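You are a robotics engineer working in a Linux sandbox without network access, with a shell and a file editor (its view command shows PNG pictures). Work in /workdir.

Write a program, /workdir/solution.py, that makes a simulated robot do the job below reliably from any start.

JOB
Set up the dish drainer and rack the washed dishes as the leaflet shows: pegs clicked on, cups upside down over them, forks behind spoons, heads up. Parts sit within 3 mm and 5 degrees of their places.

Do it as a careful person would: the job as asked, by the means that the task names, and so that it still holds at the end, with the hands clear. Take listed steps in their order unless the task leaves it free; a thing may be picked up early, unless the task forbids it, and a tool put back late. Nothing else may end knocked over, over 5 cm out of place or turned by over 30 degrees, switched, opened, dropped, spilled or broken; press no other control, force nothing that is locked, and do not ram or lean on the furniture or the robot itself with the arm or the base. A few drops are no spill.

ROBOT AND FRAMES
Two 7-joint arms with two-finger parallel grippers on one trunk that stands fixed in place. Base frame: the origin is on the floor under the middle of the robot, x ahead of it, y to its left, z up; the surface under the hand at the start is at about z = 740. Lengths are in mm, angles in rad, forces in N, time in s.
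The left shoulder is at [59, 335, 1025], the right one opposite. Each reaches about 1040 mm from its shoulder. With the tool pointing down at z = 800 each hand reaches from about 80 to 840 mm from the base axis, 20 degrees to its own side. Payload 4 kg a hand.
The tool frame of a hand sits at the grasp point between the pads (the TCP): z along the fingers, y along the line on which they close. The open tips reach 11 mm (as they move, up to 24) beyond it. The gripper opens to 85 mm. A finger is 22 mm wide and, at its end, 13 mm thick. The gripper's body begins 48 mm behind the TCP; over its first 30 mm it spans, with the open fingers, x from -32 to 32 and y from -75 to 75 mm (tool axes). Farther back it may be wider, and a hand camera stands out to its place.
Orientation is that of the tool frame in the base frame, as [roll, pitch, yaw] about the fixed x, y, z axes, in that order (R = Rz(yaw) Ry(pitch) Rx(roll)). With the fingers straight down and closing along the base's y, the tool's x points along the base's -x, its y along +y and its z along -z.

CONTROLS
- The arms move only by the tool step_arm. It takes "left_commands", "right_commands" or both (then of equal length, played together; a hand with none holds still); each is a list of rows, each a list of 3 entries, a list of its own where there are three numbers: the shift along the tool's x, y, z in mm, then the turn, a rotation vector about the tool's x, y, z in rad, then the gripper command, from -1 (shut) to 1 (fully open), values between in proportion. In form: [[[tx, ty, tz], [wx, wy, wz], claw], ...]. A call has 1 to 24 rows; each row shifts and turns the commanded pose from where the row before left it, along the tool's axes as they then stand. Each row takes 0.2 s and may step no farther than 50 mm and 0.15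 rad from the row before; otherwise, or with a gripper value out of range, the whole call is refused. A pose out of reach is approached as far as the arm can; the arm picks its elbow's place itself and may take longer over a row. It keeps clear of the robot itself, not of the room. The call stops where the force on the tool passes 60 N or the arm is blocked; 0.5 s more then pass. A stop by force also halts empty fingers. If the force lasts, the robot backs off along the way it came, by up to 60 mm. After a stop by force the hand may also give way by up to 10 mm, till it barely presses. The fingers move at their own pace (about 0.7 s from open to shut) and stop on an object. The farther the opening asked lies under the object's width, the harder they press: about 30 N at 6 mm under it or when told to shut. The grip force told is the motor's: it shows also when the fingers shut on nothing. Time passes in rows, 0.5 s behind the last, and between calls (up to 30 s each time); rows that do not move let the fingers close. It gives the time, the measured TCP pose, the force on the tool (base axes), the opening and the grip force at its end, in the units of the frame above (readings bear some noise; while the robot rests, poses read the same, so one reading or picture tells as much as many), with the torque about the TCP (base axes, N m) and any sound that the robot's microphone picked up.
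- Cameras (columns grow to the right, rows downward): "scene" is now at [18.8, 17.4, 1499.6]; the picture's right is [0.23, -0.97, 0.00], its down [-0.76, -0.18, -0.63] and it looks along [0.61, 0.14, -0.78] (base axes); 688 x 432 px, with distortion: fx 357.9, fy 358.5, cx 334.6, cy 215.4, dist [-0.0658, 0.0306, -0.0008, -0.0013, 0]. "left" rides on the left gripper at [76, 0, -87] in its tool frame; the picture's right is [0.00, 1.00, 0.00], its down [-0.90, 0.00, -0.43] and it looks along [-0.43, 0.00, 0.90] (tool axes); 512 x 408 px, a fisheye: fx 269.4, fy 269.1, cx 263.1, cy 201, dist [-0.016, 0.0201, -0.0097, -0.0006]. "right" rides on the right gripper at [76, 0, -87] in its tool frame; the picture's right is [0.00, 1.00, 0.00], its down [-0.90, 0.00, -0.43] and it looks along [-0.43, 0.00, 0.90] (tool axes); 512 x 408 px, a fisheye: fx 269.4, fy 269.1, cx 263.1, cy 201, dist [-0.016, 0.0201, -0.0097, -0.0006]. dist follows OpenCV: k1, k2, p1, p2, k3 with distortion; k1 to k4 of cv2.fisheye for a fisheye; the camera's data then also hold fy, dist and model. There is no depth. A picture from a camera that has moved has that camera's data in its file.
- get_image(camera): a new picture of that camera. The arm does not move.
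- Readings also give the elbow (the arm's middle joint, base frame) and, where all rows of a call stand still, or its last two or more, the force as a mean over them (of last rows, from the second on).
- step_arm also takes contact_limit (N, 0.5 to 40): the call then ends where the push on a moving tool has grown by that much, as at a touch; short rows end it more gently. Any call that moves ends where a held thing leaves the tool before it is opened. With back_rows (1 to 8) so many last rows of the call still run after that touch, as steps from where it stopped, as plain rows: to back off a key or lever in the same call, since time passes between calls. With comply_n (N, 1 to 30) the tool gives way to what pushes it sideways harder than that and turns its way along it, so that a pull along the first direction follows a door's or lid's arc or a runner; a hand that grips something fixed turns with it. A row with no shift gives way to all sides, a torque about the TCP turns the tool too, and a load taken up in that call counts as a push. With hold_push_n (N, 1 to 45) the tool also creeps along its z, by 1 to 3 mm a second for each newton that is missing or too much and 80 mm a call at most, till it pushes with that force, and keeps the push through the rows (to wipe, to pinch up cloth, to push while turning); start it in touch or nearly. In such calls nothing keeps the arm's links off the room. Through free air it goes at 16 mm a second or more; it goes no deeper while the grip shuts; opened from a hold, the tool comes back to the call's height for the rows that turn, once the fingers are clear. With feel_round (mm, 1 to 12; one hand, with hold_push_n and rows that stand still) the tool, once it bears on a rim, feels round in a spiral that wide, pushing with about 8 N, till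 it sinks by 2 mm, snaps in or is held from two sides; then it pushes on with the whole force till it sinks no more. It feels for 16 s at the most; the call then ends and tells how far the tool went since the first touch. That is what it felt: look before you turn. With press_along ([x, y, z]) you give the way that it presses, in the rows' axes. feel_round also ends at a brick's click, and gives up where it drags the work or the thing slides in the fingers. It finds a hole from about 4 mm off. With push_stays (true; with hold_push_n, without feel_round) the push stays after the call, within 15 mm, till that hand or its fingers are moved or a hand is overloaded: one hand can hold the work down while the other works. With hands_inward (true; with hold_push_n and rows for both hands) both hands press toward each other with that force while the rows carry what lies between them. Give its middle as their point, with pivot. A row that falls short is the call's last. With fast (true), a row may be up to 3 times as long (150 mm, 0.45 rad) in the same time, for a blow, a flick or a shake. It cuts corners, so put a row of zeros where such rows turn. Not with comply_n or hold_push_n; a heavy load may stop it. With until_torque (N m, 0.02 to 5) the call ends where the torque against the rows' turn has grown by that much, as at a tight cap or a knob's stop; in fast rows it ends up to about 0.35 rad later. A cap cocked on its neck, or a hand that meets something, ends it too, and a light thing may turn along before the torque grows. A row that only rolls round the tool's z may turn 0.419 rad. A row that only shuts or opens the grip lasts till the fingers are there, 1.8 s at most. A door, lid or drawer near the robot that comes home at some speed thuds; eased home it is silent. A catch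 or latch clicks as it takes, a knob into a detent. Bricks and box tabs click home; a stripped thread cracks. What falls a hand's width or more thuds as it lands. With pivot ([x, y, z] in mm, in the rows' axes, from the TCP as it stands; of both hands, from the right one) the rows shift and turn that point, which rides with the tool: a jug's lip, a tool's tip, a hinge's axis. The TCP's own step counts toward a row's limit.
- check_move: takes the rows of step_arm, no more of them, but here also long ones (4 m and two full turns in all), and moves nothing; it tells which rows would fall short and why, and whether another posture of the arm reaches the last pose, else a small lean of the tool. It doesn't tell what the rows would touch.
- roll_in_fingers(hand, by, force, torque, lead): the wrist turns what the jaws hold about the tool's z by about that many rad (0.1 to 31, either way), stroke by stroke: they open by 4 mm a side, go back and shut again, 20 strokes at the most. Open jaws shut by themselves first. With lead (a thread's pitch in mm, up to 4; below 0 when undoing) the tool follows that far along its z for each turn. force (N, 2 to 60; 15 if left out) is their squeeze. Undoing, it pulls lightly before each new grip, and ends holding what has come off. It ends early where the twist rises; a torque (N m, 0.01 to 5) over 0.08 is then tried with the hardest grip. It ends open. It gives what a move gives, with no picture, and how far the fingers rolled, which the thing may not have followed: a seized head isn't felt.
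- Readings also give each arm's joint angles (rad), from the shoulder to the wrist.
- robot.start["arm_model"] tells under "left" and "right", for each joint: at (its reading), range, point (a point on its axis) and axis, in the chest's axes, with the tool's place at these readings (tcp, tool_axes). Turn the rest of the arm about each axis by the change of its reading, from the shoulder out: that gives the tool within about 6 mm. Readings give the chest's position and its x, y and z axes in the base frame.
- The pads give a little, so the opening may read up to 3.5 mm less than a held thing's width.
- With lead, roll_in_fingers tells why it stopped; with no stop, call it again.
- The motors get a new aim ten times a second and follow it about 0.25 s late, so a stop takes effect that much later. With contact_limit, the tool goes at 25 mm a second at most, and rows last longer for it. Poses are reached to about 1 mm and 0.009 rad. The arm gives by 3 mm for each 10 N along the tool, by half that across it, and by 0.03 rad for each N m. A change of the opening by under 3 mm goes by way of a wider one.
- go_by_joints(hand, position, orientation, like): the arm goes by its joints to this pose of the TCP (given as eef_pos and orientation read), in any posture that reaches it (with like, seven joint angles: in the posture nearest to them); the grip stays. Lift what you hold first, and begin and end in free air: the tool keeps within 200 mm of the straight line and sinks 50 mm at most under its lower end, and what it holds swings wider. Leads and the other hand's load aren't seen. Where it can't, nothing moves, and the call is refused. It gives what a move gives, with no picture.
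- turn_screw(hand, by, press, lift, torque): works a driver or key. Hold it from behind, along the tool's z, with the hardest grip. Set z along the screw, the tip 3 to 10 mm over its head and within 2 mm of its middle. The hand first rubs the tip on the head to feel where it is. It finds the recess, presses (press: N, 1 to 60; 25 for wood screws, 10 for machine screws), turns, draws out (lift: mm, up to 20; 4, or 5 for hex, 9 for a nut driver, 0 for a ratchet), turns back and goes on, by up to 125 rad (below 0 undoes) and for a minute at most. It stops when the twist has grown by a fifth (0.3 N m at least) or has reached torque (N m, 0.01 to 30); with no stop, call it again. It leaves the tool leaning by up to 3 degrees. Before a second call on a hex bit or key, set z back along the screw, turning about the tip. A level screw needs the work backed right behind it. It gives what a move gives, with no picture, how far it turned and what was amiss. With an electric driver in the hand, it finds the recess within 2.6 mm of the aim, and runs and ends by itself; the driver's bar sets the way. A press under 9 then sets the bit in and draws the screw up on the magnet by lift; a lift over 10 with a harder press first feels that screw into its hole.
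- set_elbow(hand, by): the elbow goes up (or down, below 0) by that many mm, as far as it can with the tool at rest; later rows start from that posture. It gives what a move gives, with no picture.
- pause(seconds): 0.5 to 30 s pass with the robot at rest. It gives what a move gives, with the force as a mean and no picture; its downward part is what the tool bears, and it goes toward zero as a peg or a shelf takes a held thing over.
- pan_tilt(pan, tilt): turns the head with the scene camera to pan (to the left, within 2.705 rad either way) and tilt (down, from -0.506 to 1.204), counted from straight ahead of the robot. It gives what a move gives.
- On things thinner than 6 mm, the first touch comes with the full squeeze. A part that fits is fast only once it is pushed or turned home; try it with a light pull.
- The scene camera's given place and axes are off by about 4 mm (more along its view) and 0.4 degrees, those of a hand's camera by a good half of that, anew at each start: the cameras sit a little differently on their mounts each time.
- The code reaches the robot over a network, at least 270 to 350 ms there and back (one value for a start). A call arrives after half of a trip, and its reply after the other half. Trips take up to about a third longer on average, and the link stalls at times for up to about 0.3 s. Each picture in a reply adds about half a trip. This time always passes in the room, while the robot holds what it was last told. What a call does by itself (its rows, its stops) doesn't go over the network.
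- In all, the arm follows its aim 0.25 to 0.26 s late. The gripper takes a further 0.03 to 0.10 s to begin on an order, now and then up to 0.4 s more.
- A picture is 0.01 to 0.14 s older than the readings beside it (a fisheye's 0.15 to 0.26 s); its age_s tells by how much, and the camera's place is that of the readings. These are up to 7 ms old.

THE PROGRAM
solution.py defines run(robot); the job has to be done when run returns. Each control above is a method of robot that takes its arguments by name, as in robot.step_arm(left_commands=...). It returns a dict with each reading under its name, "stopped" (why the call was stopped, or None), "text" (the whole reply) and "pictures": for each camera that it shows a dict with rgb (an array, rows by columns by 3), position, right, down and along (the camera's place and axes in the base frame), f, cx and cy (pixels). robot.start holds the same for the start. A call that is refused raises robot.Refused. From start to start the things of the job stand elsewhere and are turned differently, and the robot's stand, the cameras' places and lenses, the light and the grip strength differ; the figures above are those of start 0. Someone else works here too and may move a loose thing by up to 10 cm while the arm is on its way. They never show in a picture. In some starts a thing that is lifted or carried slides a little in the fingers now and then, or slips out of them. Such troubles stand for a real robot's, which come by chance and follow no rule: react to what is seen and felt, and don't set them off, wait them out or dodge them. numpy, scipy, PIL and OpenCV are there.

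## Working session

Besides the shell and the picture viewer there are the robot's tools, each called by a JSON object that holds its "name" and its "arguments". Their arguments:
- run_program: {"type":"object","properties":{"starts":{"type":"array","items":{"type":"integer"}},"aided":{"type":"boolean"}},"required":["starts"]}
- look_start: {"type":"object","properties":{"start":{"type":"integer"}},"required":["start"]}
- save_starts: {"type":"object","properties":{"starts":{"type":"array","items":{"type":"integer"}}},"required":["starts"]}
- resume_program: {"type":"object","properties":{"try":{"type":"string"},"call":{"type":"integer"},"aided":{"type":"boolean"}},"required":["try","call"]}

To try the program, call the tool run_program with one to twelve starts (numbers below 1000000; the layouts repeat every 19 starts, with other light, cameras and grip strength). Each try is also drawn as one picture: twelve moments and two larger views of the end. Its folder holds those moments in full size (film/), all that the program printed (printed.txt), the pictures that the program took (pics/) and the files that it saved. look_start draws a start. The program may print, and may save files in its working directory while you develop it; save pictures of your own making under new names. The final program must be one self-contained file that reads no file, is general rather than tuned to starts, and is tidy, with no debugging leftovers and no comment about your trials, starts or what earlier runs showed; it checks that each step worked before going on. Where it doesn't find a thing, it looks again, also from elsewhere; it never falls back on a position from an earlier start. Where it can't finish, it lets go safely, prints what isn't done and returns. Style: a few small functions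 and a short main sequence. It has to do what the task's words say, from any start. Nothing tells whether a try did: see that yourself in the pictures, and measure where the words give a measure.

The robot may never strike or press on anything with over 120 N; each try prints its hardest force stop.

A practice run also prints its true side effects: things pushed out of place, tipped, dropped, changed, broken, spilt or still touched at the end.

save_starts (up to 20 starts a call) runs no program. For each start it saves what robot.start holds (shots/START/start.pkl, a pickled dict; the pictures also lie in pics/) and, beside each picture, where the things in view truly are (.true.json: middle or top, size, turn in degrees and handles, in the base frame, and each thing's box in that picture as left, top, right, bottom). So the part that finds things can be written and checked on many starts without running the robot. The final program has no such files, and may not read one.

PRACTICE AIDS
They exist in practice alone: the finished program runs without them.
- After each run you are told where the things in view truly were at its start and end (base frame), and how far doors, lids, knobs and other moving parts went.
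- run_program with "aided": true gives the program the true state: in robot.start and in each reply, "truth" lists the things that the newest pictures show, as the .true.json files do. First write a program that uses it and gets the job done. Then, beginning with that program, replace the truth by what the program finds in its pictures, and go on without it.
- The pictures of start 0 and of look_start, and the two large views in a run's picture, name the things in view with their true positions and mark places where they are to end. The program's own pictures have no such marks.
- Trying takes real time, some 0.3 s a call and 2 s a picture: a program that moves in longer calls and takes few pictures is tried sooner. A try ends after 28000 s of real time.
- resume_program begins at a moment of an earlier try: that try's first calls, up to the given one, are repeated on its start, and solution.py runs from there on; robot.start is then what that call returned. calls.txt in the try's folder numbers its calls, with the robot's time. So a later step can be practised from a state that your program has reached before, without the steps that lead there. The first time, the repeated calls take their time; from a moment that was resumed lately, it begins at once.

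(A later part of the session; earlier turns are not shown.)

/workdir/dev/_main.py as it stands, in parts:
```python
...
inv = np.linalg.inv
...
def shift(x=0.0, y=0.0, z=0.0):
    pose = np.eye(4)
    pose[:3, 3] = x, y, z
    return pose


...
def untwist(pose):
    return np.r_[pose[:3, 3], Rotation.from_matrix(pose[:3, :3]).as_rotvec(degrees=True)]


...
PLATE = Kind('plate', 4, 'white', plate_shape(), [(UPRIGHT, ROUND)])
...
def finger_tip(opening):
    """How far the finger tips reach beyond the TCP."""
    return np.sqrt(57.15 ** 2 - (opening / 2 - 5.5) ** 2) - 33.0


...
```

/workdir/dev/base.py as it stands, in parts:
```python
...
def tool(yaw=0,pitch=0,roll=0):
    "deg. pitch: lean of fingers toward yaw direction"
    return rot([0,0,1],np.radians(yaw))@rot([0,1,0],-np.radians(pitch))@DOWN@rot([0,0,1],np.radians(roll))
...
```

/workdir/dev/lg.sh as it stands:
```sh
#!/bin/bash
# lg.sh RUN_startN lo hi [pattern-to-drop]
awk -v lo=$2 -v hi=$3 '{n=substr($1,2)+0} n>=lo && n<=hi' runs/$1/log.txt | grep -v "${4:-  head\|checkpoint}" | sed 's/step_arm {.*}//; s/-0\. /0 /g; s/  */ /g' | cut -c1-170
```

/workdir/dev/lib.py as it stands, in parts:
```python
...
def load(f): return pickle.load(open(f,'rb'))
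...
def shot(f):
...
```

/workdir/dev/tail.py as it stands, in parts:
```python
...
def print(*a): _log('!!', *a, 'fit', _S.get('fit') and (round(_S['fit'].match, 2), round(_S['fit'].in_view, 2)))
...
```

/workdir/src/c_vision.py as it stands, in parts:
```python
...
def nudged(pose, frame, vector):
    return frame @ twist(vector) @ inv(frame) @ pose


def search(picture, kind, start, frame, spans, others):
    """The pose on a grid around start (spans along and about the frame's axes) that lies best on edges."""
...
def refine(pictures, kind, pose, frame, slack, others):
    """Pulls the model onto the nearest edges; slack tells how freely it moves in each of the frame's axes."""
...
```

```bash
cd /workdir && cat runs/029_start3/printed.txt; tail -22 runs/029_start3/log.txt | cut -c1-200; dmesg 2>&1 | tail -5
```

```text
o set the plate down. fit ((0.43), (0.59))
[445 1028s] !! Trying again: there is no room to set the plate down. fit ((0.43), (0.59))
[448 1035s] !! Trying again: there is no room to set the plate down. fit ((0.43), (0.59))
[451 1042s] !! Trying again: there is no room to set the plate down. fit ((0.43), (0.59))
[454 1049s] !! Trying again: there is no room to set the plate down. fit ((0.43), (0.59))
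[454 1049s] Traceback (most recent call last):
  File "solution.py", line 1915, in run
    if n < _COUNT and step.kind.name not in _SKIP and not _ONLY: fill(sc, step, place); n += 1
                                                                 ~~~~^^^^^^^^^^^^^^^^^
  File "solution.py", line 1846, in g
    r = f(*a, **k)
  File "solution.py", line 1766, in fill
    raise Trouble(f'a {step.kind.name} could not be put in its place')
<run_path>.Trouble: a plate could not be put in its place


[436 1007s] CLEAR [('plate', 4.9, ([660.4, 493.2, 834.3])), (None, 85.3, ([ 200.2, -560. , 1080.3]))]
[439 1014s] !! Trying again: there is no room to set the plate down. fit ((0.43), (0.59))
[439 1014s] CLEAR [('plate', 4.9, ([660.4, 493.2, 834.4])), (None, 85.3, ([ 200.2, -560. , 1080.3]))]
[442 1020s] !! Trying again: there is no room to set the plate down. fit ((0.43), (0.59))
[442 1020s] CLEAR [('plate', 4.9, ([660.4, 493.2, 834.3])), (None, 85.3, ([ 200.2, -560. , 1080.4]))]
[445 1028s] !! Trying again: there is no room to set the plate down. fit ((0.43), (0.59))
[445 1028s] CLEAR [('plate', 4.9, ([660.4, 493.2, 834.4])), (None, 85.3, ([ 200.2, -560. , 1080.4]))]
[448 1035s] !! Trying again: there is no room to set the plate down. fit ((0.43), (0.59))
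[448 1035s] CLEAR [('plate', 4.9, ([660.4, 493.2, 834.3])), (None, 85.3, ([ 200.2, -560. , 1080.4]))]
[451 1042s] !! Trying again: there is no room to set the plate down. fit ((0.43), (0.59))
[451 1042s] CLEAR [('plate', 4.9, ([660.4, 493.2, 834.3])), (None, 85.3, ([ 200.2, -560. , 1080.3]))]
[454 1049s] !! Trying again: there is no room to set the plate down. fit ((0.43), (0.59))
[454 1049s] Traceback (most recent call last):
  File "solution.py", line 1915, in run
    if n < _COUNT and step.kind.name not in _SKIP and not _ONLY: fill(sc, step, place); n += 1
                                                                 ~~~~^^^^^^^^^^^^^^^^^
  File "solution.py", line 1846, in g
    r = f(*a, **k)
  File "solution.py", line 1766, in fill
    raise Trouble(f'a {step.kind.name} could not be put in its place')
<run_path>.Trouble: a plate could not be put in its place

bash: line 109: dmesg: command not found
```

```bash
cd /workdir && dev/lg.sh 029_start3 0 436 | tail -120
```

```text
[173 443s] place [0 0 0. 0. 0. -0.] match 0.51 view 1.00 dr [ 0.1 0.2 -0.1]
[173 443s] PLAN peg@[451. -17. 770.] left grasp 0 cost 0.8 None 12s
[178 462s] review peg:0.4 peg:- fork:0.7 spoon:0.7
[180 466s] review peg:0.0 peg:- fork:0.6 spoon:0.7
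[184 473s] closed 14.4 of 14.5 slide [-0.2 0. -0.1 0. 0.1 0 ] F [ 0. -0.9 0.1]
[186 475s] load [ 0.1 0. 0.1 0 0.1 0. ] match 0.76 view 0.32 open 14.4
[190 482s] load [ 0.1 0. 0. 0 0. 0. ] match 0.45 view 0.32 open 14.4
[190 482s] host [ 0.1 0. 0. 0. 0. 0 ] match 0.66 view 0.56 now [591.5 141.1] -0.14 2s
[190 482s] stud [ 0.5 -0.1]
[194 493s] touch left at [526.1 101.5 801.3] rel [ 0.1 -0.4 -12.2 -0.2 0. 0 ] F [ 0.5 -0.1 -3.6] open 14.4
[195 494s] ~ [] (([0.2, 0.1, 6.2]), ([-0.6, 2.7, 0.1]))
[196 495s] ~ [] (([ 0.2, 0 , 6.2]), ([-1.7, 3. , 1.7]))
[197 496s] ~ [] (([ 0.3, -0.1, 6.2]), ([-2.1, 1.6, 3.6]))
[198 498s] ~ [] (([ 0.3, -0.2, 6.2]), ([-1.8, 2.2, 5.4]))
[199 499s] ~ [] (([ 0.6, -0.3, 5.4]), ([-1.8, 3.1, 6.8]))
[200 500s] ~ [] (([ 0.6, -0.3, 5.2]), ([-1.7, 2.8, 8.6]))
[201 502s] ~ [] (([ 0.5, -0.1, 4.7]), ([-2.3, 2.6, 9.3]))
[202 503s] ~ [] (([ 0.4, -0.1, 4.2]), ([-0.9, 3.3, 10.5]))
[203 504s] ~ ['heard: snap'] (([ 0.2, -0.3, 1.6]), ([-1.4, 3.4, 7.8]))
[203 504s] seat True calls 11 to [ 0.2 -0.2 1.7] 0.4deg F [-1.4 3.4 7.8]
[208 511s] host [0 0. 0. 0 0. 0.] match 0.65 view 0.51 now [592. 141.] -0.14 3s
[212 523s] host [ 0.1 0. 0. 0. 0 0 ] match 0.77 view 0.90 now [592.1 141. ] -0.14 2s
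[214 530s] host [ 0. 0. 0. 0. 0 -0.] match 0.76 view 0.96 now [592.1 141. ] -0.14 1s
[214 530s] place [ 0. 0.1 0 0.7 2.3 0. ] match 0.57 view 1.00 dr [-1. 0.1 1.7]
[214 530s] PLAN peg@[383. 24. 770.] left grasp 0 cost 1.0 None 3s
[218 541s] review peg:0.6
[220 543s] review peg:0.3
[224 550s] closed 14.8 of 14.5 slide [ 0.5 0. 0.3 0 0.1 0 ] F [0.6 0. 0.3]
[226 551s] load [0 0. 0 0 0 0.] match 0.83 view 0.34 open 14.8
[230 558s] load [0 0. 0 0 0 0.] match 0.67 view 0.34 open 14.8
[230 558s] host [0 0. 0 0. 0. 0.] match 0.71 view 0.41 now [592.1 141.1] -0.14 2s
[230 558s] stud [0. 0.2]
[236 572s] touch left at [526. 20.3 800.1] rel [ -0.6 0.2 -10.7 0.1 0.1 0.4] F [ 1.4 -0.9 -4. ] open 14.8
[237 573s] ~ [] (([ 0.1, -0.7, 5.8]), ([-0.2, -1.3, -0.1]))
[238 574s] ~ [] (([ 0.1, -0.5, 5.8]), ([-0.2, -3.2, 1.7]))
[239 576s] ~ [] (([ 0.2, -0.5, 5.8]), ([ 0.4, -2. , 2.9]))
[240 577s] ~ [] (([ 0.2, -0.4, 5.7]), ([-1.5, -1.6, 4.9]))
[241 578s] ~ [] (([ 0.1, -0.5, 5.1]), ([-0.7, -2.7, 6.2]))
[242 579s] ~ [] (([ 0.2, -0.5, 4.6]), ([-1.9, -1. , 6.5]))
[243 580s] ~ [] (([ 0.1, -0.1, 4.2]), ([-0.6, -1.2, 8.2]))
[244 582s] ~ [] (([ 0.3, -0.3, 3.4]), ([-2.4, -0.7, 10.5]))
[245 583s] ~ [] (([ 0.1, 0 , 1.9]), ([-1.4, -2.6, 7.1]))
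[246 584s] ~ ['heard: snap'] (([ 0.1, -0.4, 0.3]), ([-0.5, -1.5, 8.5]))
[246 584s] seat True calls 14 to [ 0.1 -0.3 0.4] 0.3deg F [-0.5 -1.5 8.5]
[251 591s] host [-0.1 0.1 0. 0 0. 0. ] match 0.67 view 0.33 now [592. 141.3] -0.14 2s
[251 591s] place [ 0. 0 0. 0. 0. -0.] match 0.54 view 1.00 dr [ 0.2 -0.4 0.4]
[251 591s] PLAN plate@[736. 587. 751.] left grasp 1 cost 3.0 None 4s
[256 613s] review plate:0.8
[258 615s] review plate:0.4
[262 622s] closed 6.3 of 4 slide [ 0.3 0 0.9 0. 0.2 0 ] F [-0.1 -0.2 1.1]
[264 623s] load [-0.6 0.1 -6. 10.8 0. 0. ] match 0.54 view 0.62 open 4.9
[268 636s] load [2.1 0.2 2.5 0.2 0. 0. ] match 0.88 view 0.65 open 4.9
[268 636s] host [0 0 0. 0 0. -0.] match 0.76 view 0.63 now [592. 141.3] -0.14 2s
[275 652s] seat True calls 3 to [0.4 0.3 5.9] 0.3deg F [ 0.4 -0.7 0. ]
[279 657s] host [ 0. 0.1 0. 0 0. 0. ] match 0.72 view 0.51 now [592. 141.4] -0.14 1s
[279 657s] place [0 1.6 0 -0.9 0. 0. ] match 0.93 view 0.84 dr [ 0.2 -1.2 5.7]
[279 657s] PLAN plate@[622. 395. 751.] left grasp 1 cost 3.4 None 2s
[284 672s] review plate:1.3
[286 674s] review plate:1.3
[290 681s] closed 6.1 of 4 slide [-0.1 0 0.7 0. -0.3 0. ] F [ 0.2 -0.9 1.8]
[292 682s] load [-0.8 0. 0.5 10.6 0. 0. ] match 0.58 view 0.62 open 4.7
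[296 698s] load [-1.9 0. -3.5 2.7 0. 0. ] match 0.77 view 0.61 open 3.8
[296 698s] host [0 0 0. 0 0 0.] match 0.74 view 0.50 now [592. 141.4] -0.14 2s
[304 714s] seat True calls 4 to [-0.5 -0.2 13.2] 0.1deg F [-0.4 1.1 0.8]
[308 719s] host [ 0. 0 0. 0 0 0.] match 0.75 view 0.45 now [592. 141.4] -0.13 2s
[308 719s] place [-0.1 1.5 0 -2.6 0. 0. ] match 0.82 view 0.87 dr [-0.5 -1.5 12.8]
[308 719s] PLAN plate@[458. 577. 751.] left grasp 1 cost 3.3 None 3s
[313 740s] review plate:1.4
[315 742s] review plate:0.4
[320 750s] closed 5.8 of 4 slide [ 0.3 0 0.4 0. 0.1 0 ] F [ 0.2 -0.4 1.7]
[322 752s] load [ 0.5 0.1 8.2 10.3 0 0 ] match 0.81 view 0.66 open 4.5
[327 770s] load [0 0. 0 -0.4 0 0. ] match 0.76 view 0.66 open 4.5
[327 770s] host [ 0. 0. 0. 0 0. -0.] match 0.75 view 0.49 now [592.1 141.4] -0.14 2s
[334 785s] seat True calls 3 to [ 0.7 0.4 -3.9] 0.4deg F [ 0.7 0.1 -0.3]
[338 790s] host [ 0. 0. 0. 0 0 -0.] match 0.75 view 0.42 now [592.1 141.4] -0.14 2s
[338 790s] place [-0.3 0.8 0 -2.5 0. 0. ] match 0.89 view 0.86 dr [ 1.4 -0.8 -4.3]
[338 790s] PLAN plate@[445. 392. 751.] left grasp 1 cost 3.5 None 2s
[343 807s] review plate:0.7
[345 810s] review plate:0.5
[349 816s] closed 6.9 of 4 slide [-0.8 0 0.4 0. 0. 0. ] F [-0.1 -1. 1.3]
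[351 818s] load [ 0.4 0.2 -13.7 12.2 0. 0. ] match 0.61 view 0.63 open 4.8
[355 834s] load [ 0. 0. 0 -0.1 0. 0. ] match 0.55 view 0.63 open 4.8
[355 834s] host [ 0. 0 0. 0 0 -0.] match 0.72 view 0.44 now [592.1 141.4] -0.14 3s
[362 849s] seat False calls 3 to [-0.3 -0.6 20.8] 0.3deg F [-0.4 -2.4 -0.2]
[366 855s] load [-0.1 0. 0 0. 0 0. ] match 0.51 view 0.63 open 4.4
[366 855s] host [ 0. 0. 0. 0 0 -0.] match 0.69 view 0.44 now [592.1 141.4] -0.14 4s
[372 869s] seat False calls 2 to [ 0.2 -0.3 21. ] 0.4deg F [-0.7 -2.9 1. ]
[376 875s] load [0 0. 0 0. 0 0.] match 0.49 view 0.63 open 4.5
[376 875s] host [0 0. 0 0 0 -0.] match 0.66 view 0.43 now [592.1 141.5] -0.14 2s
[382 888s] seat False calls 2 to [ 0.7 -0.3 20.8] 0.4deg F [-0.7 -0.8 0.6]
[386 894s] load [0 0. 0 0. 0 0.] match 0.52 view 0.63 open 4.5
[386 894s] host [ 0. 0. 0. 0 0 -0.] match 0.71 view 0.45 now [592.1 141.5] -0.14 2s
[393 909s] seat False calls 3 to [-0.2 -0.3 20.9] 0.1deg F [ 0.5 -2.6 0.4]
[397 914s] load [0 0. 0 0 0 0.] match 0.49 view 0.63 open 4.2
[397 914s] host [ 0. 0. 0. 0 0 0.] match 0.69 view 0.44 now [592.2 141.5] -0.14 1s
[403 928s] seat False calls 2 to [-0.2 -0.6 20.8] 0.2deg F [ 1.1 -1.2 0.5]
[407 934s] load [ 0. 0. 0. 0 0. -0.] match 0.50 view 0.63 open 4.5
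[407 934s] host [ 0. 0. 0 0 0 0.] match 0.66 view 0.44 now [592.2 141.6] -0.14 2s
[413 947s] seat False calls 2 to [ 0.4 -0.3 20.9] 0.2deg F [ 0.3 -1.7 0.2]
[417 953s] load [ 0.1 0 0. 0. 0. 0 ] match 0.37 view 0.63 open 3.9
[417 953s] host [ 0. 0. 0. 0 0 -0.] match 0.70 view 0.44 now [592.2 141.6] -0.14 2s
[421 964s] STOP left at [623.7 155.3 919.2] rel [ 0.5 -3.6 -5.3 -0.1 0.1 0.8] F [-2.4 -1.1 -1.1] open 4.2
[423 968s] !! Trying again: the plate does not go into its place. fit ((0.82), (0.8))
[423 968s] CLEAR [('plate', 3.9, ([623.3, 155.3, 989.6])), (None, 68.5, ([ 200.1, -560. , 1080.3]))]
[430 994s] load [-3.7 0. 10.2 19.2 0 0 ] match 0.43 view 0.59 open 4.9
[430 994s] !! Trying again: no room for the left hand at the plate. fit ((0.43), (0.59))
[430 994s] CLEAR [('plate', 4.9, ([660.5, 493.3, 834.3])), (None, 85.3, ([ 200.1, -560. , 1080.3]))]
[433 1000s] !! Trying again: there is no room to set the plate down. fit ((0.43), (0.59))
[433 1000s] CLEAR [('plate', 4.9, ([660.4, 493.2, 834.3])), (None, 85.3, ([ 200.2, -560. , 1080.3]))]
[436 1007s] !! Trying again: there is no room to set the plate down. fit ((0.43), (0.59))
[436 1007s] CLEAR [('plate', 4.9, ([660.4, 493.2, 834.3])), (None, 85.3, ([ 200.2, -560. , 1080.3]))]
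 File "solution.py", line 1915, in run
 if n < _COUNT and step.kind.name not in _SKIP and not _ONLY: fill(sc, step, place); n += 1
 ~~~~^^^^^^^^^^^^^^^^^
 File "solution.py", line 1846, in g
 r = f(*a, **k)
 File "solution.py", line 1766, in fill
 raise Trouble(f'a {step.kind.name} could not be put in its place')
<run_path>.Trouble: a plate could not be put in its place
```

```bash
cd /workdir && cat dev/lib.py dev/show.py; ls -la --time-style=full-iso runs/029_start3/log.txt; for s in 1 7 8; do ls -lat --time-style=full-iso runs/029_start$s | sed -n 3,4p; done
```

```text
import glob,pickle,json,time,sys
_src=''.join(open(f).read() for f in sorted(glob.glob('/workdir/src/[a-y]_*.py')))
open('/workdir/dev/_main.py','w').write(_src)
from _main import *
np.set_printoptions(suppress=True,linewidth=170,precision=2)
def load(f): return pickle.load(open(f,'rb'))
def save(f,im): cv2.imwrite(f,np.ascontiguousarray(im[...,::-1]))
def grid(ims,n):
    ims=list(ims)
    while len(ims)%n: ims.append(ims[0]*0)
    return np.vstack([np.hstack(ims[i:i+n]) for i in range(0,len(ims),n)])
def overlay(pic,things,s=2,others=None,spacing=2.5):
    im=cv2.resize(pic.data['rgb'],None,fx=s,fy=s,interpolation=cv2.INTER_CUBIC)
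    for t in [t for t in things if t.kind is not REST]:
        P,_,_=pic.outline(t.kind.shape,t.pose,[o for o in (things if others is None else others) if o is not t],spacing)
        col={'fork':(255,0,0),'spoon':(0,0,255),'peg':(255,0,255)}.get(t.kind.name,(0,255,0))
        for u,v in (pic.project(P)+.5)*s-.5: cv2.circle(im,(int(round(u)),int(round(v))),0 if s<1.3 else 1,col,-1)
    return im
def truth(i):
    seen={}
    for c in ('scene','left','right'):
        for t in json.load(open(f'/workdir/shots/{i}/pics/000_{c}.true.json'))['things']: seen[(t['name'],tuple(t['centre']))]=t
    return list(seen.values())
KINDS={k.name:k for k in (DRAINER,LEAFLET,REST,PLATE,CUP,HOLDER,FORK,SPOON,PEG,RACK)}
class Fake:
    Refused=KeyError
    def __init__(s,i=0): s.start=load(f'/workdir/shots/{i}/start.pkl')
def things_of(st): return [Thing(KINDS[n],*r) for n,*r in st['things']]
def shot(f):
    d=load(f); d['data']['rgb']=cv2.imdecode(d['data']['rgb'],1)
    p=Picture(d['data'],d['pose'],d['tool'] is not None and (hand_shape(int(np.clip(round(d['opening']),0,85))),d['tool']) or None)
    p.rec=d; p.things=things_of(d['state']); p.load=p.held=None
    if d['side']!='scene':
        a=d['state']['arms'][d['side']=='right']
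        if a[3] is not None: p.load=p.things[a[3]]; p.held=a[4]; p.load.pose=d['tool']@a[4]
    return p
from lib import *
run=glob.glob(f'runs/{int(sys.argv[1]):03d}_*')
run=[r for r in run if len(run)==1 or r.endswith('start'+sys.argv[2])][0]
args=sys.argv[2+(len(glob.glob(run[:8]+'*'))>1):]
files=sorted(glob.glob(run+'/p0*.pkl')+glob.glob(run+'/p1*.pkl'))
if len(args)==1 and '-' in args[0]:
    lo,hi=map(int,args[0].split('-')); files=[f for f in files if lo<=int(f[-8:-4])<=hi]
else: files=[f for f in files if str(int(f[-8:-4])) in args]
ims=[]; s=2 if len(files)<=1 else 1.4 if len(files)<=4 else 1
for f in files:
    p=shot(f); im=overlay(p,[t for t in p.things if t.kind not in (LEAFLET,REST)],s,spacing=4)
    im=cv2.resize(im,(int(512*s),int(408*s)))
    cv2.putText(im,f[-8:-4]+' '+p.rec['side']+' '+' '.join(w for w in p.rec['where'] if w!='g'),(5,18),0,.55,(255,255,0),2); ims.append(im)
save('out/a.png',grid(ims,min(len(ims),2 if len(ims)<=4 else 3 if len(ims)<=9 else 4)))
-rw-r--r-- 1 agent agent 17703 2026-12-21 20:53:10.484848932 +0000 runs/029_start3/log.txt
-rw-r--r--  1 agent agent  17795 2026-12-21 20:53:25.410841924 +0000 ck0477.pkl
drwxr-xr-x  4 agent agent   4096 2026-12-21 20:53:25.406888024 +0000 .
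-rw-r--r--  1 agent agent 279537 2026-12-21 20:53:12.583676329 +0000 p0473.pkl
drwxr-xr-x  4 agent agent   4096 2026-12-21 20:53:12.578887582 +0000 .
-rw-r--r--  1 agent agent 341730 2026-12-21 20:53:12.012234611 +0000 p0501.pkl
drwxr-xr-x  4 agent agent   4096 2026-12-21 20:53:12.006887563 +0000 .
```

```bash
cd /workdir && python dev/show.py 029 3 264 268 292 296 322 327 351 355 2>&1 | tail -3
```

```text
(no output)
```

View /workdir/out/a.png

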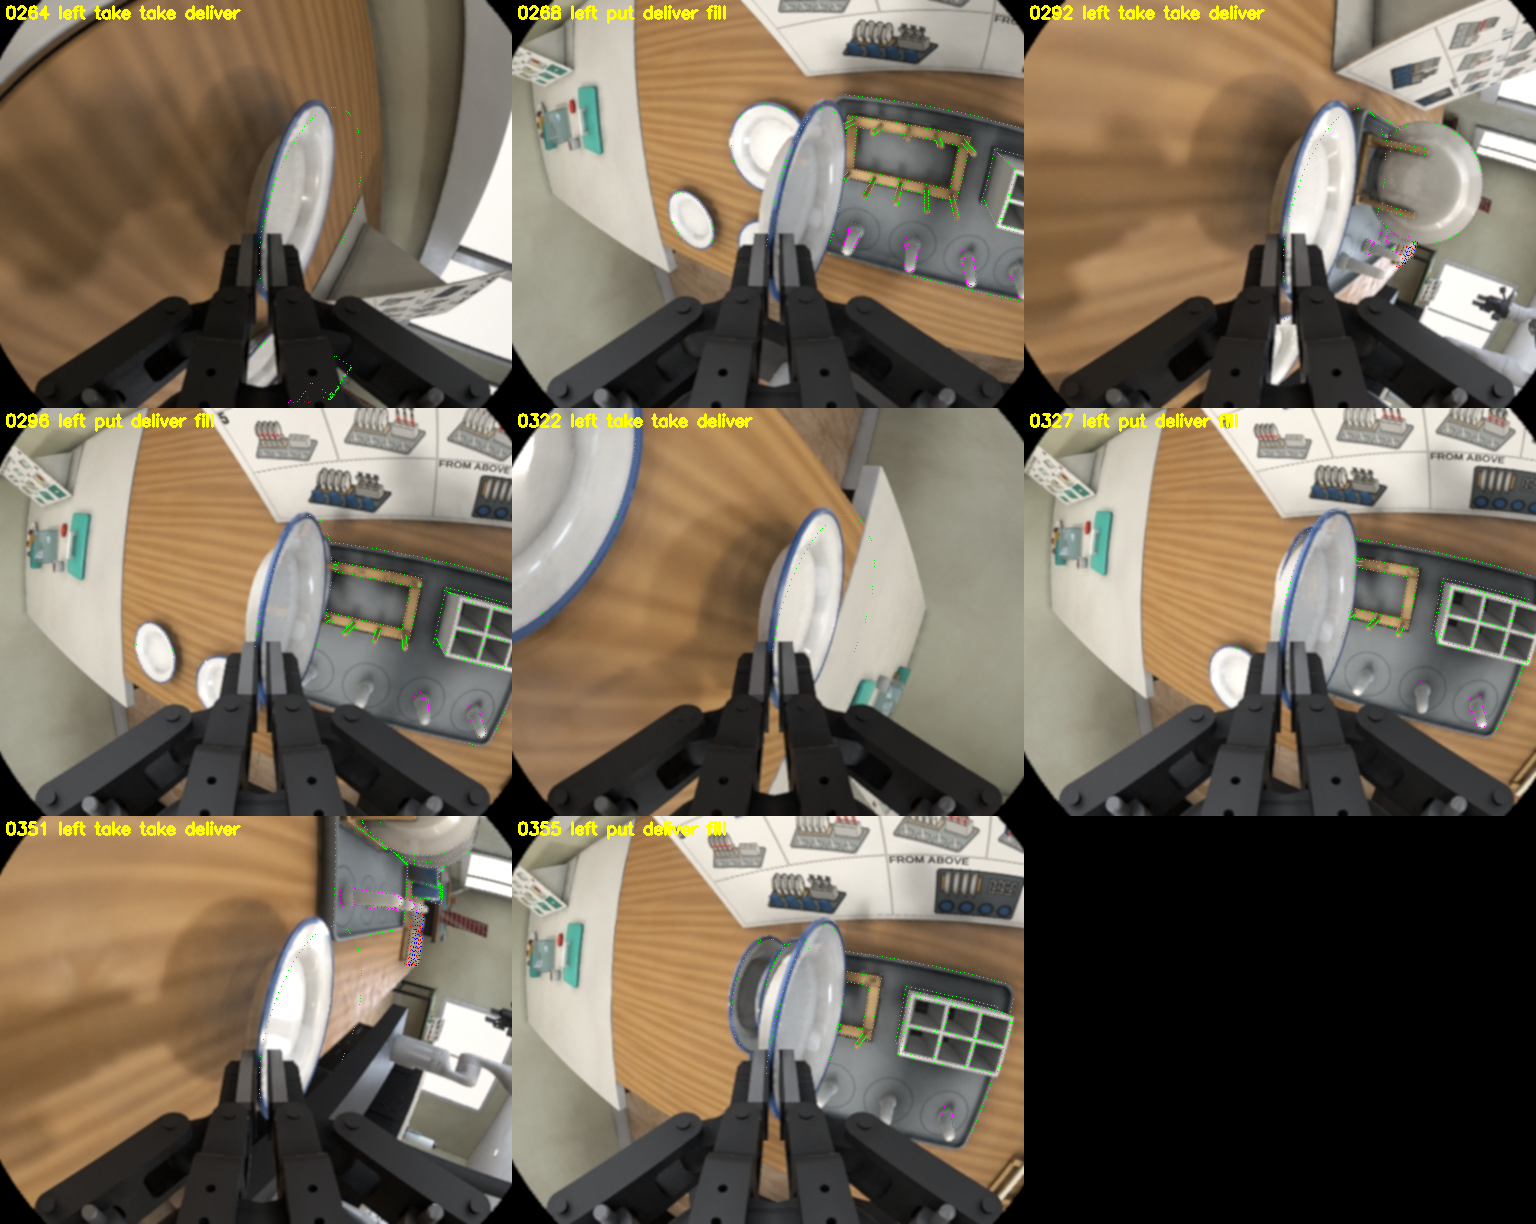

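```bash
cd /workdir && cat > dev/plates.py <<'E'
from lib import *
import os
def cases(runs):
    for r in runs:
        for f in sorted(glob.glob(r+'/p0*.pkl')):
            d=load(f)
            if d['side']=='scene': continue
            st=d['state']; k=d['side']=='right'; a=st['arms'][k]
            if a[3] is not None and st['things'][a[3]][0]=='plate' and 'grasps' in st: yield f, st['grasps'][k][0], d['where']
if __name__=='__main__':
    L=list(cases(sorted(glob.glob('runs/02[4-9]*'))))
    pickle.dump(L,open('out/platecases.pkl','wb')); print(len(L))
    for f,g,w in L[:200]:
        p=shot(f); tool=p.rec['tool']; nominal=tool@inv(g)
        frame=tool@shift(z=finger_tip(4)-5)
        start=nudged(nominal,frame,[0,0,0,11,0,0])
        s=search(p,PLATE,start,frame,np.array([4,3,0,6,0,0]),[])
        fit=refine([p],PLATE,s,frame,np.array([5,3,5,5,0,2]),[])
        fit=refine([p],PLATE,fit.pose,frame,np.array([5,3,5,5,0,2]),[])
        print(f[5:-4],w[0][:4],untwist(inv(frame)@fit.pose@inv(nominal)@frame).round(1),round(fit.match,2),round(p.rec['opening'],1))
E
python dev/plates.py
```

```text
61
024_start5/p0226 take [-0.7 -0.5  2.9 11.5  0.   0.2] 1.0 3.9
024_start5/p0231 put [-0.8 -0.2  4.1 11.5  0.   0.2] 0.99 3.9
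024_start5/p0255 take [-0.7 -0.4  4.2 11.5 -0.1 -0.7] 1.0 4.7
024_start5/p0260 put [-0.9 -0.2  4.8 11.6 -0.1 -0.8] 1.0 4.7
024_start5/p0286 take [-1.1 -0.3  4.  11.5 -0.  -0.5] 0.96 3.8
024_start5/p0290 put [-1.1 -0.2  5.  11.3 -0.  -0.4] 0.98 3.8
024_start5/p0313 take [ 0.3 -0.3  2.8 11.7  0.   0.3] 1.0 4.8
024_start5/p0317 put [-2.4 -0.3  5.6 11.4 -0.2 -1.5] 1.0 4.8
024_start5/p0319 put [-2.3 -0.3  4.9 11.5 -0.2 -1.5] 0.98 4.8
027_start0/p0298 take [ 6.7 -0.6  0.   8.1 -0.  -0.4] 0.47 3.9
027_start0/p0302 put [ 3.5  2.7 -0.8  7.6  0.   0.1] 0.55 3.9
027_start0/p0327 take [ 1.6  1.8 -1.6 16.1  0.1  0.6] 0.39 4.7
027_start0/p0331 put [-0.   2.   1.3 17.3  0.1  0.9] 0.44 4.2
027_start0/p0354 take [ 5.6 -0.6  0.3 11.7  0.1  1. ] 0.31 4.8
027_start0/p0358 put [-2.9  3.5 -1.3  7.6 -0.  -0.2] 0.43 5.3
027_start0/p0381 take [ 5.  -1.   0.1 10.   0.1  0.6] 0.33 4.5
027_start0/p0388 put [ 6.8  2.  -0.7  7.1 -0.  -0.1] 0.5 4.0
029_start1/p0264 take [-0.4 -0.5  3.4 11.9 -0.  -0.2] 1.0 4.8
029_start1/p0269 put [-0.5 -0.3  5.6 11.6  0.   0. ] 1.0 4.8
029_start1/p0295 take [ 0.2 -0.6  4.6 12.   0.1  1.3] 0.97 4.3
029_start1/p0300 put [-1.1 -0.1  3.9  9.7  0.   0.2] 0.97 4.3
029_start1/p0307 put [-1.4 -0.2  3.6  9.9 -0.  -0.1] 0.95 4.3
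029_start1/p0309 put [-0.7 -0.3  5.6 10.4  0.1  1. ] 0.99 4.3
029_start1/p0334 take [ 6.8  0.3 -1.1 16.2 -0.1 -0.7] 0.31 4.8
029_start1/p0338 put [ 4.8  2.5 -3.6  6.6  0.   0.1] 0.34 4.8
029_start1/p0340 put [ 2.5  3.  -1.3  7.   0.   0.2] 0.26 4.8
029_start1/p0368 take [4.1 1.2 3.2 7.9 0.  0.2] 0.29 5.0
029_start1/p0374 put [ 4.6  3.  -2.9  7.3  0.   0. ] 0.24 5.0
029_start3/p0264 take [-0.  -0.4  3.4 11.3  0.1  0.5] 0.99 4.9
029_start3/p0268 put [ 0.3 -0.3  4.7 11.6  0.1  0.8] 0.99 4.9
029_start3/p0292 take [-1.1 -0.6  4.5 11.6 -0.1 -0.7] 0.96 4.7
029_start3/p0296 put [-0.4 -0.7  1.3 14.8 -0.2 -1.8] 0.82 3.8
029_start3/p0322 take [-0.4 -0.6  4.8 12.1 -0.  -0.4] 0.99 4.5
029_start3/p0327 put [-0.5 -0.3  5.8 11.5 -0.  -0.3] 0.96 4.5
029_start3/p0351 take [-1.5 -0.4  4.2 11.6 -0.  -0.4] 0.9 4.8
029_start3/p0355 put [-1.6 -0.3  5.5 11.3 -0.  -0.4] 0.98 4.8
029_start3/p0366 put [-1.7 -0.1  0.5 10.9 -0.3 -2.9] 0.81 4.4
029_start3/p0376 put [-1.2 -0.1 -1.  11.3 -0.3 -3.4] 0.78 4.5
029_start3/p0386 put [-1.7 -0.2  1.6 10.7 -0.3 -2.6] 0.78 4.5
029_start3/p0397 put [-0.7 -0.1 -1.5 11.4 -0.3 -3.3] 0.82 4.2
029_start3/p0407 put [-0.7 -0.1 -0.9 11.3 -0.3 -3.1] 0.81 4.5
029_start3/p0417 put [-1.  -0.4  3.8 11.8 -0.2 -1.8] 0.6 3.9
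029_start3/p0430 set_ [ 4.9 -0.7  0.4 14.8 -0.  -0.3] 0.27 4.9
029_start7/p0260 take [-0.2 -0.4  3.1 11.7  0.   0.3] 1.0 4.9
029_start7/p0264 put [-0.2 -0.3  3.9 11.6  0.   0.3] 1.0 4.9
029_start7/p0266 put [-0.3 -0.3  3.5 11.6  0.   0.2] 0.98 4.9
029_start7/p0294 take [ 0.1 -0.6  4.5 11.3  0.1  1.1] 1.0 4.4
029_start7/p0299 put [ 0.  -0.4  5.4 11.6  0.1  1.1] 0.98 4.4
029_start7/p0327 take [ 3.6  0.2  1.  16.2  0.   0.2] 0.38 4.7
029_start7/p0354 take [ 0.5 -0.6  4.7 11.4 -0.  -0.1] 0.99 4.1
029_start7/p0358 put [ 0.4 -0.5  4.3 11.7 -0.  -0.2] 0.96 4.1
029_start7/p0381 take [-0.7 -0.5  3.3 11.4 -0.1 -0.6] 0.97 5.0
029_start7/p0385 put [-1.  -0.4  5.3 11.4 -0.  -0.5] 0.97 5.0
029_start8/p0267 take [-0.9 -0.5  3.4 11.5  0.   0.3] 0.99 4.0
029_start8/p0272 put [-1.  -0.4  4.6 11.3  0.   0.4] 0.98 4.0
029_start8/p0298 take [4.9 1.3 1.8 7.  0.1 1.3] 0.45 3.9
029_start8/p0302 put [ 3.9  2.4 -2.3 11.3 -0.  -0. ] 0.42 3.9
029_start8/p0329 take [ 8.6 -1.2  0.4  4.9  0.   0.3] 0.44 4.3
029_start8/p0333 put [ 2.   3.   0.6  7.8 -0.  -0.4] 0.49 4.3
029_start8/p0359 take [ 7.1 -0.4  0.8  4.9  0.   0.8] 0.33 3.9
029_start8/p0363 put [4.7 1.7 1.7 8.  0.  0. ] 0.4 3.9
```

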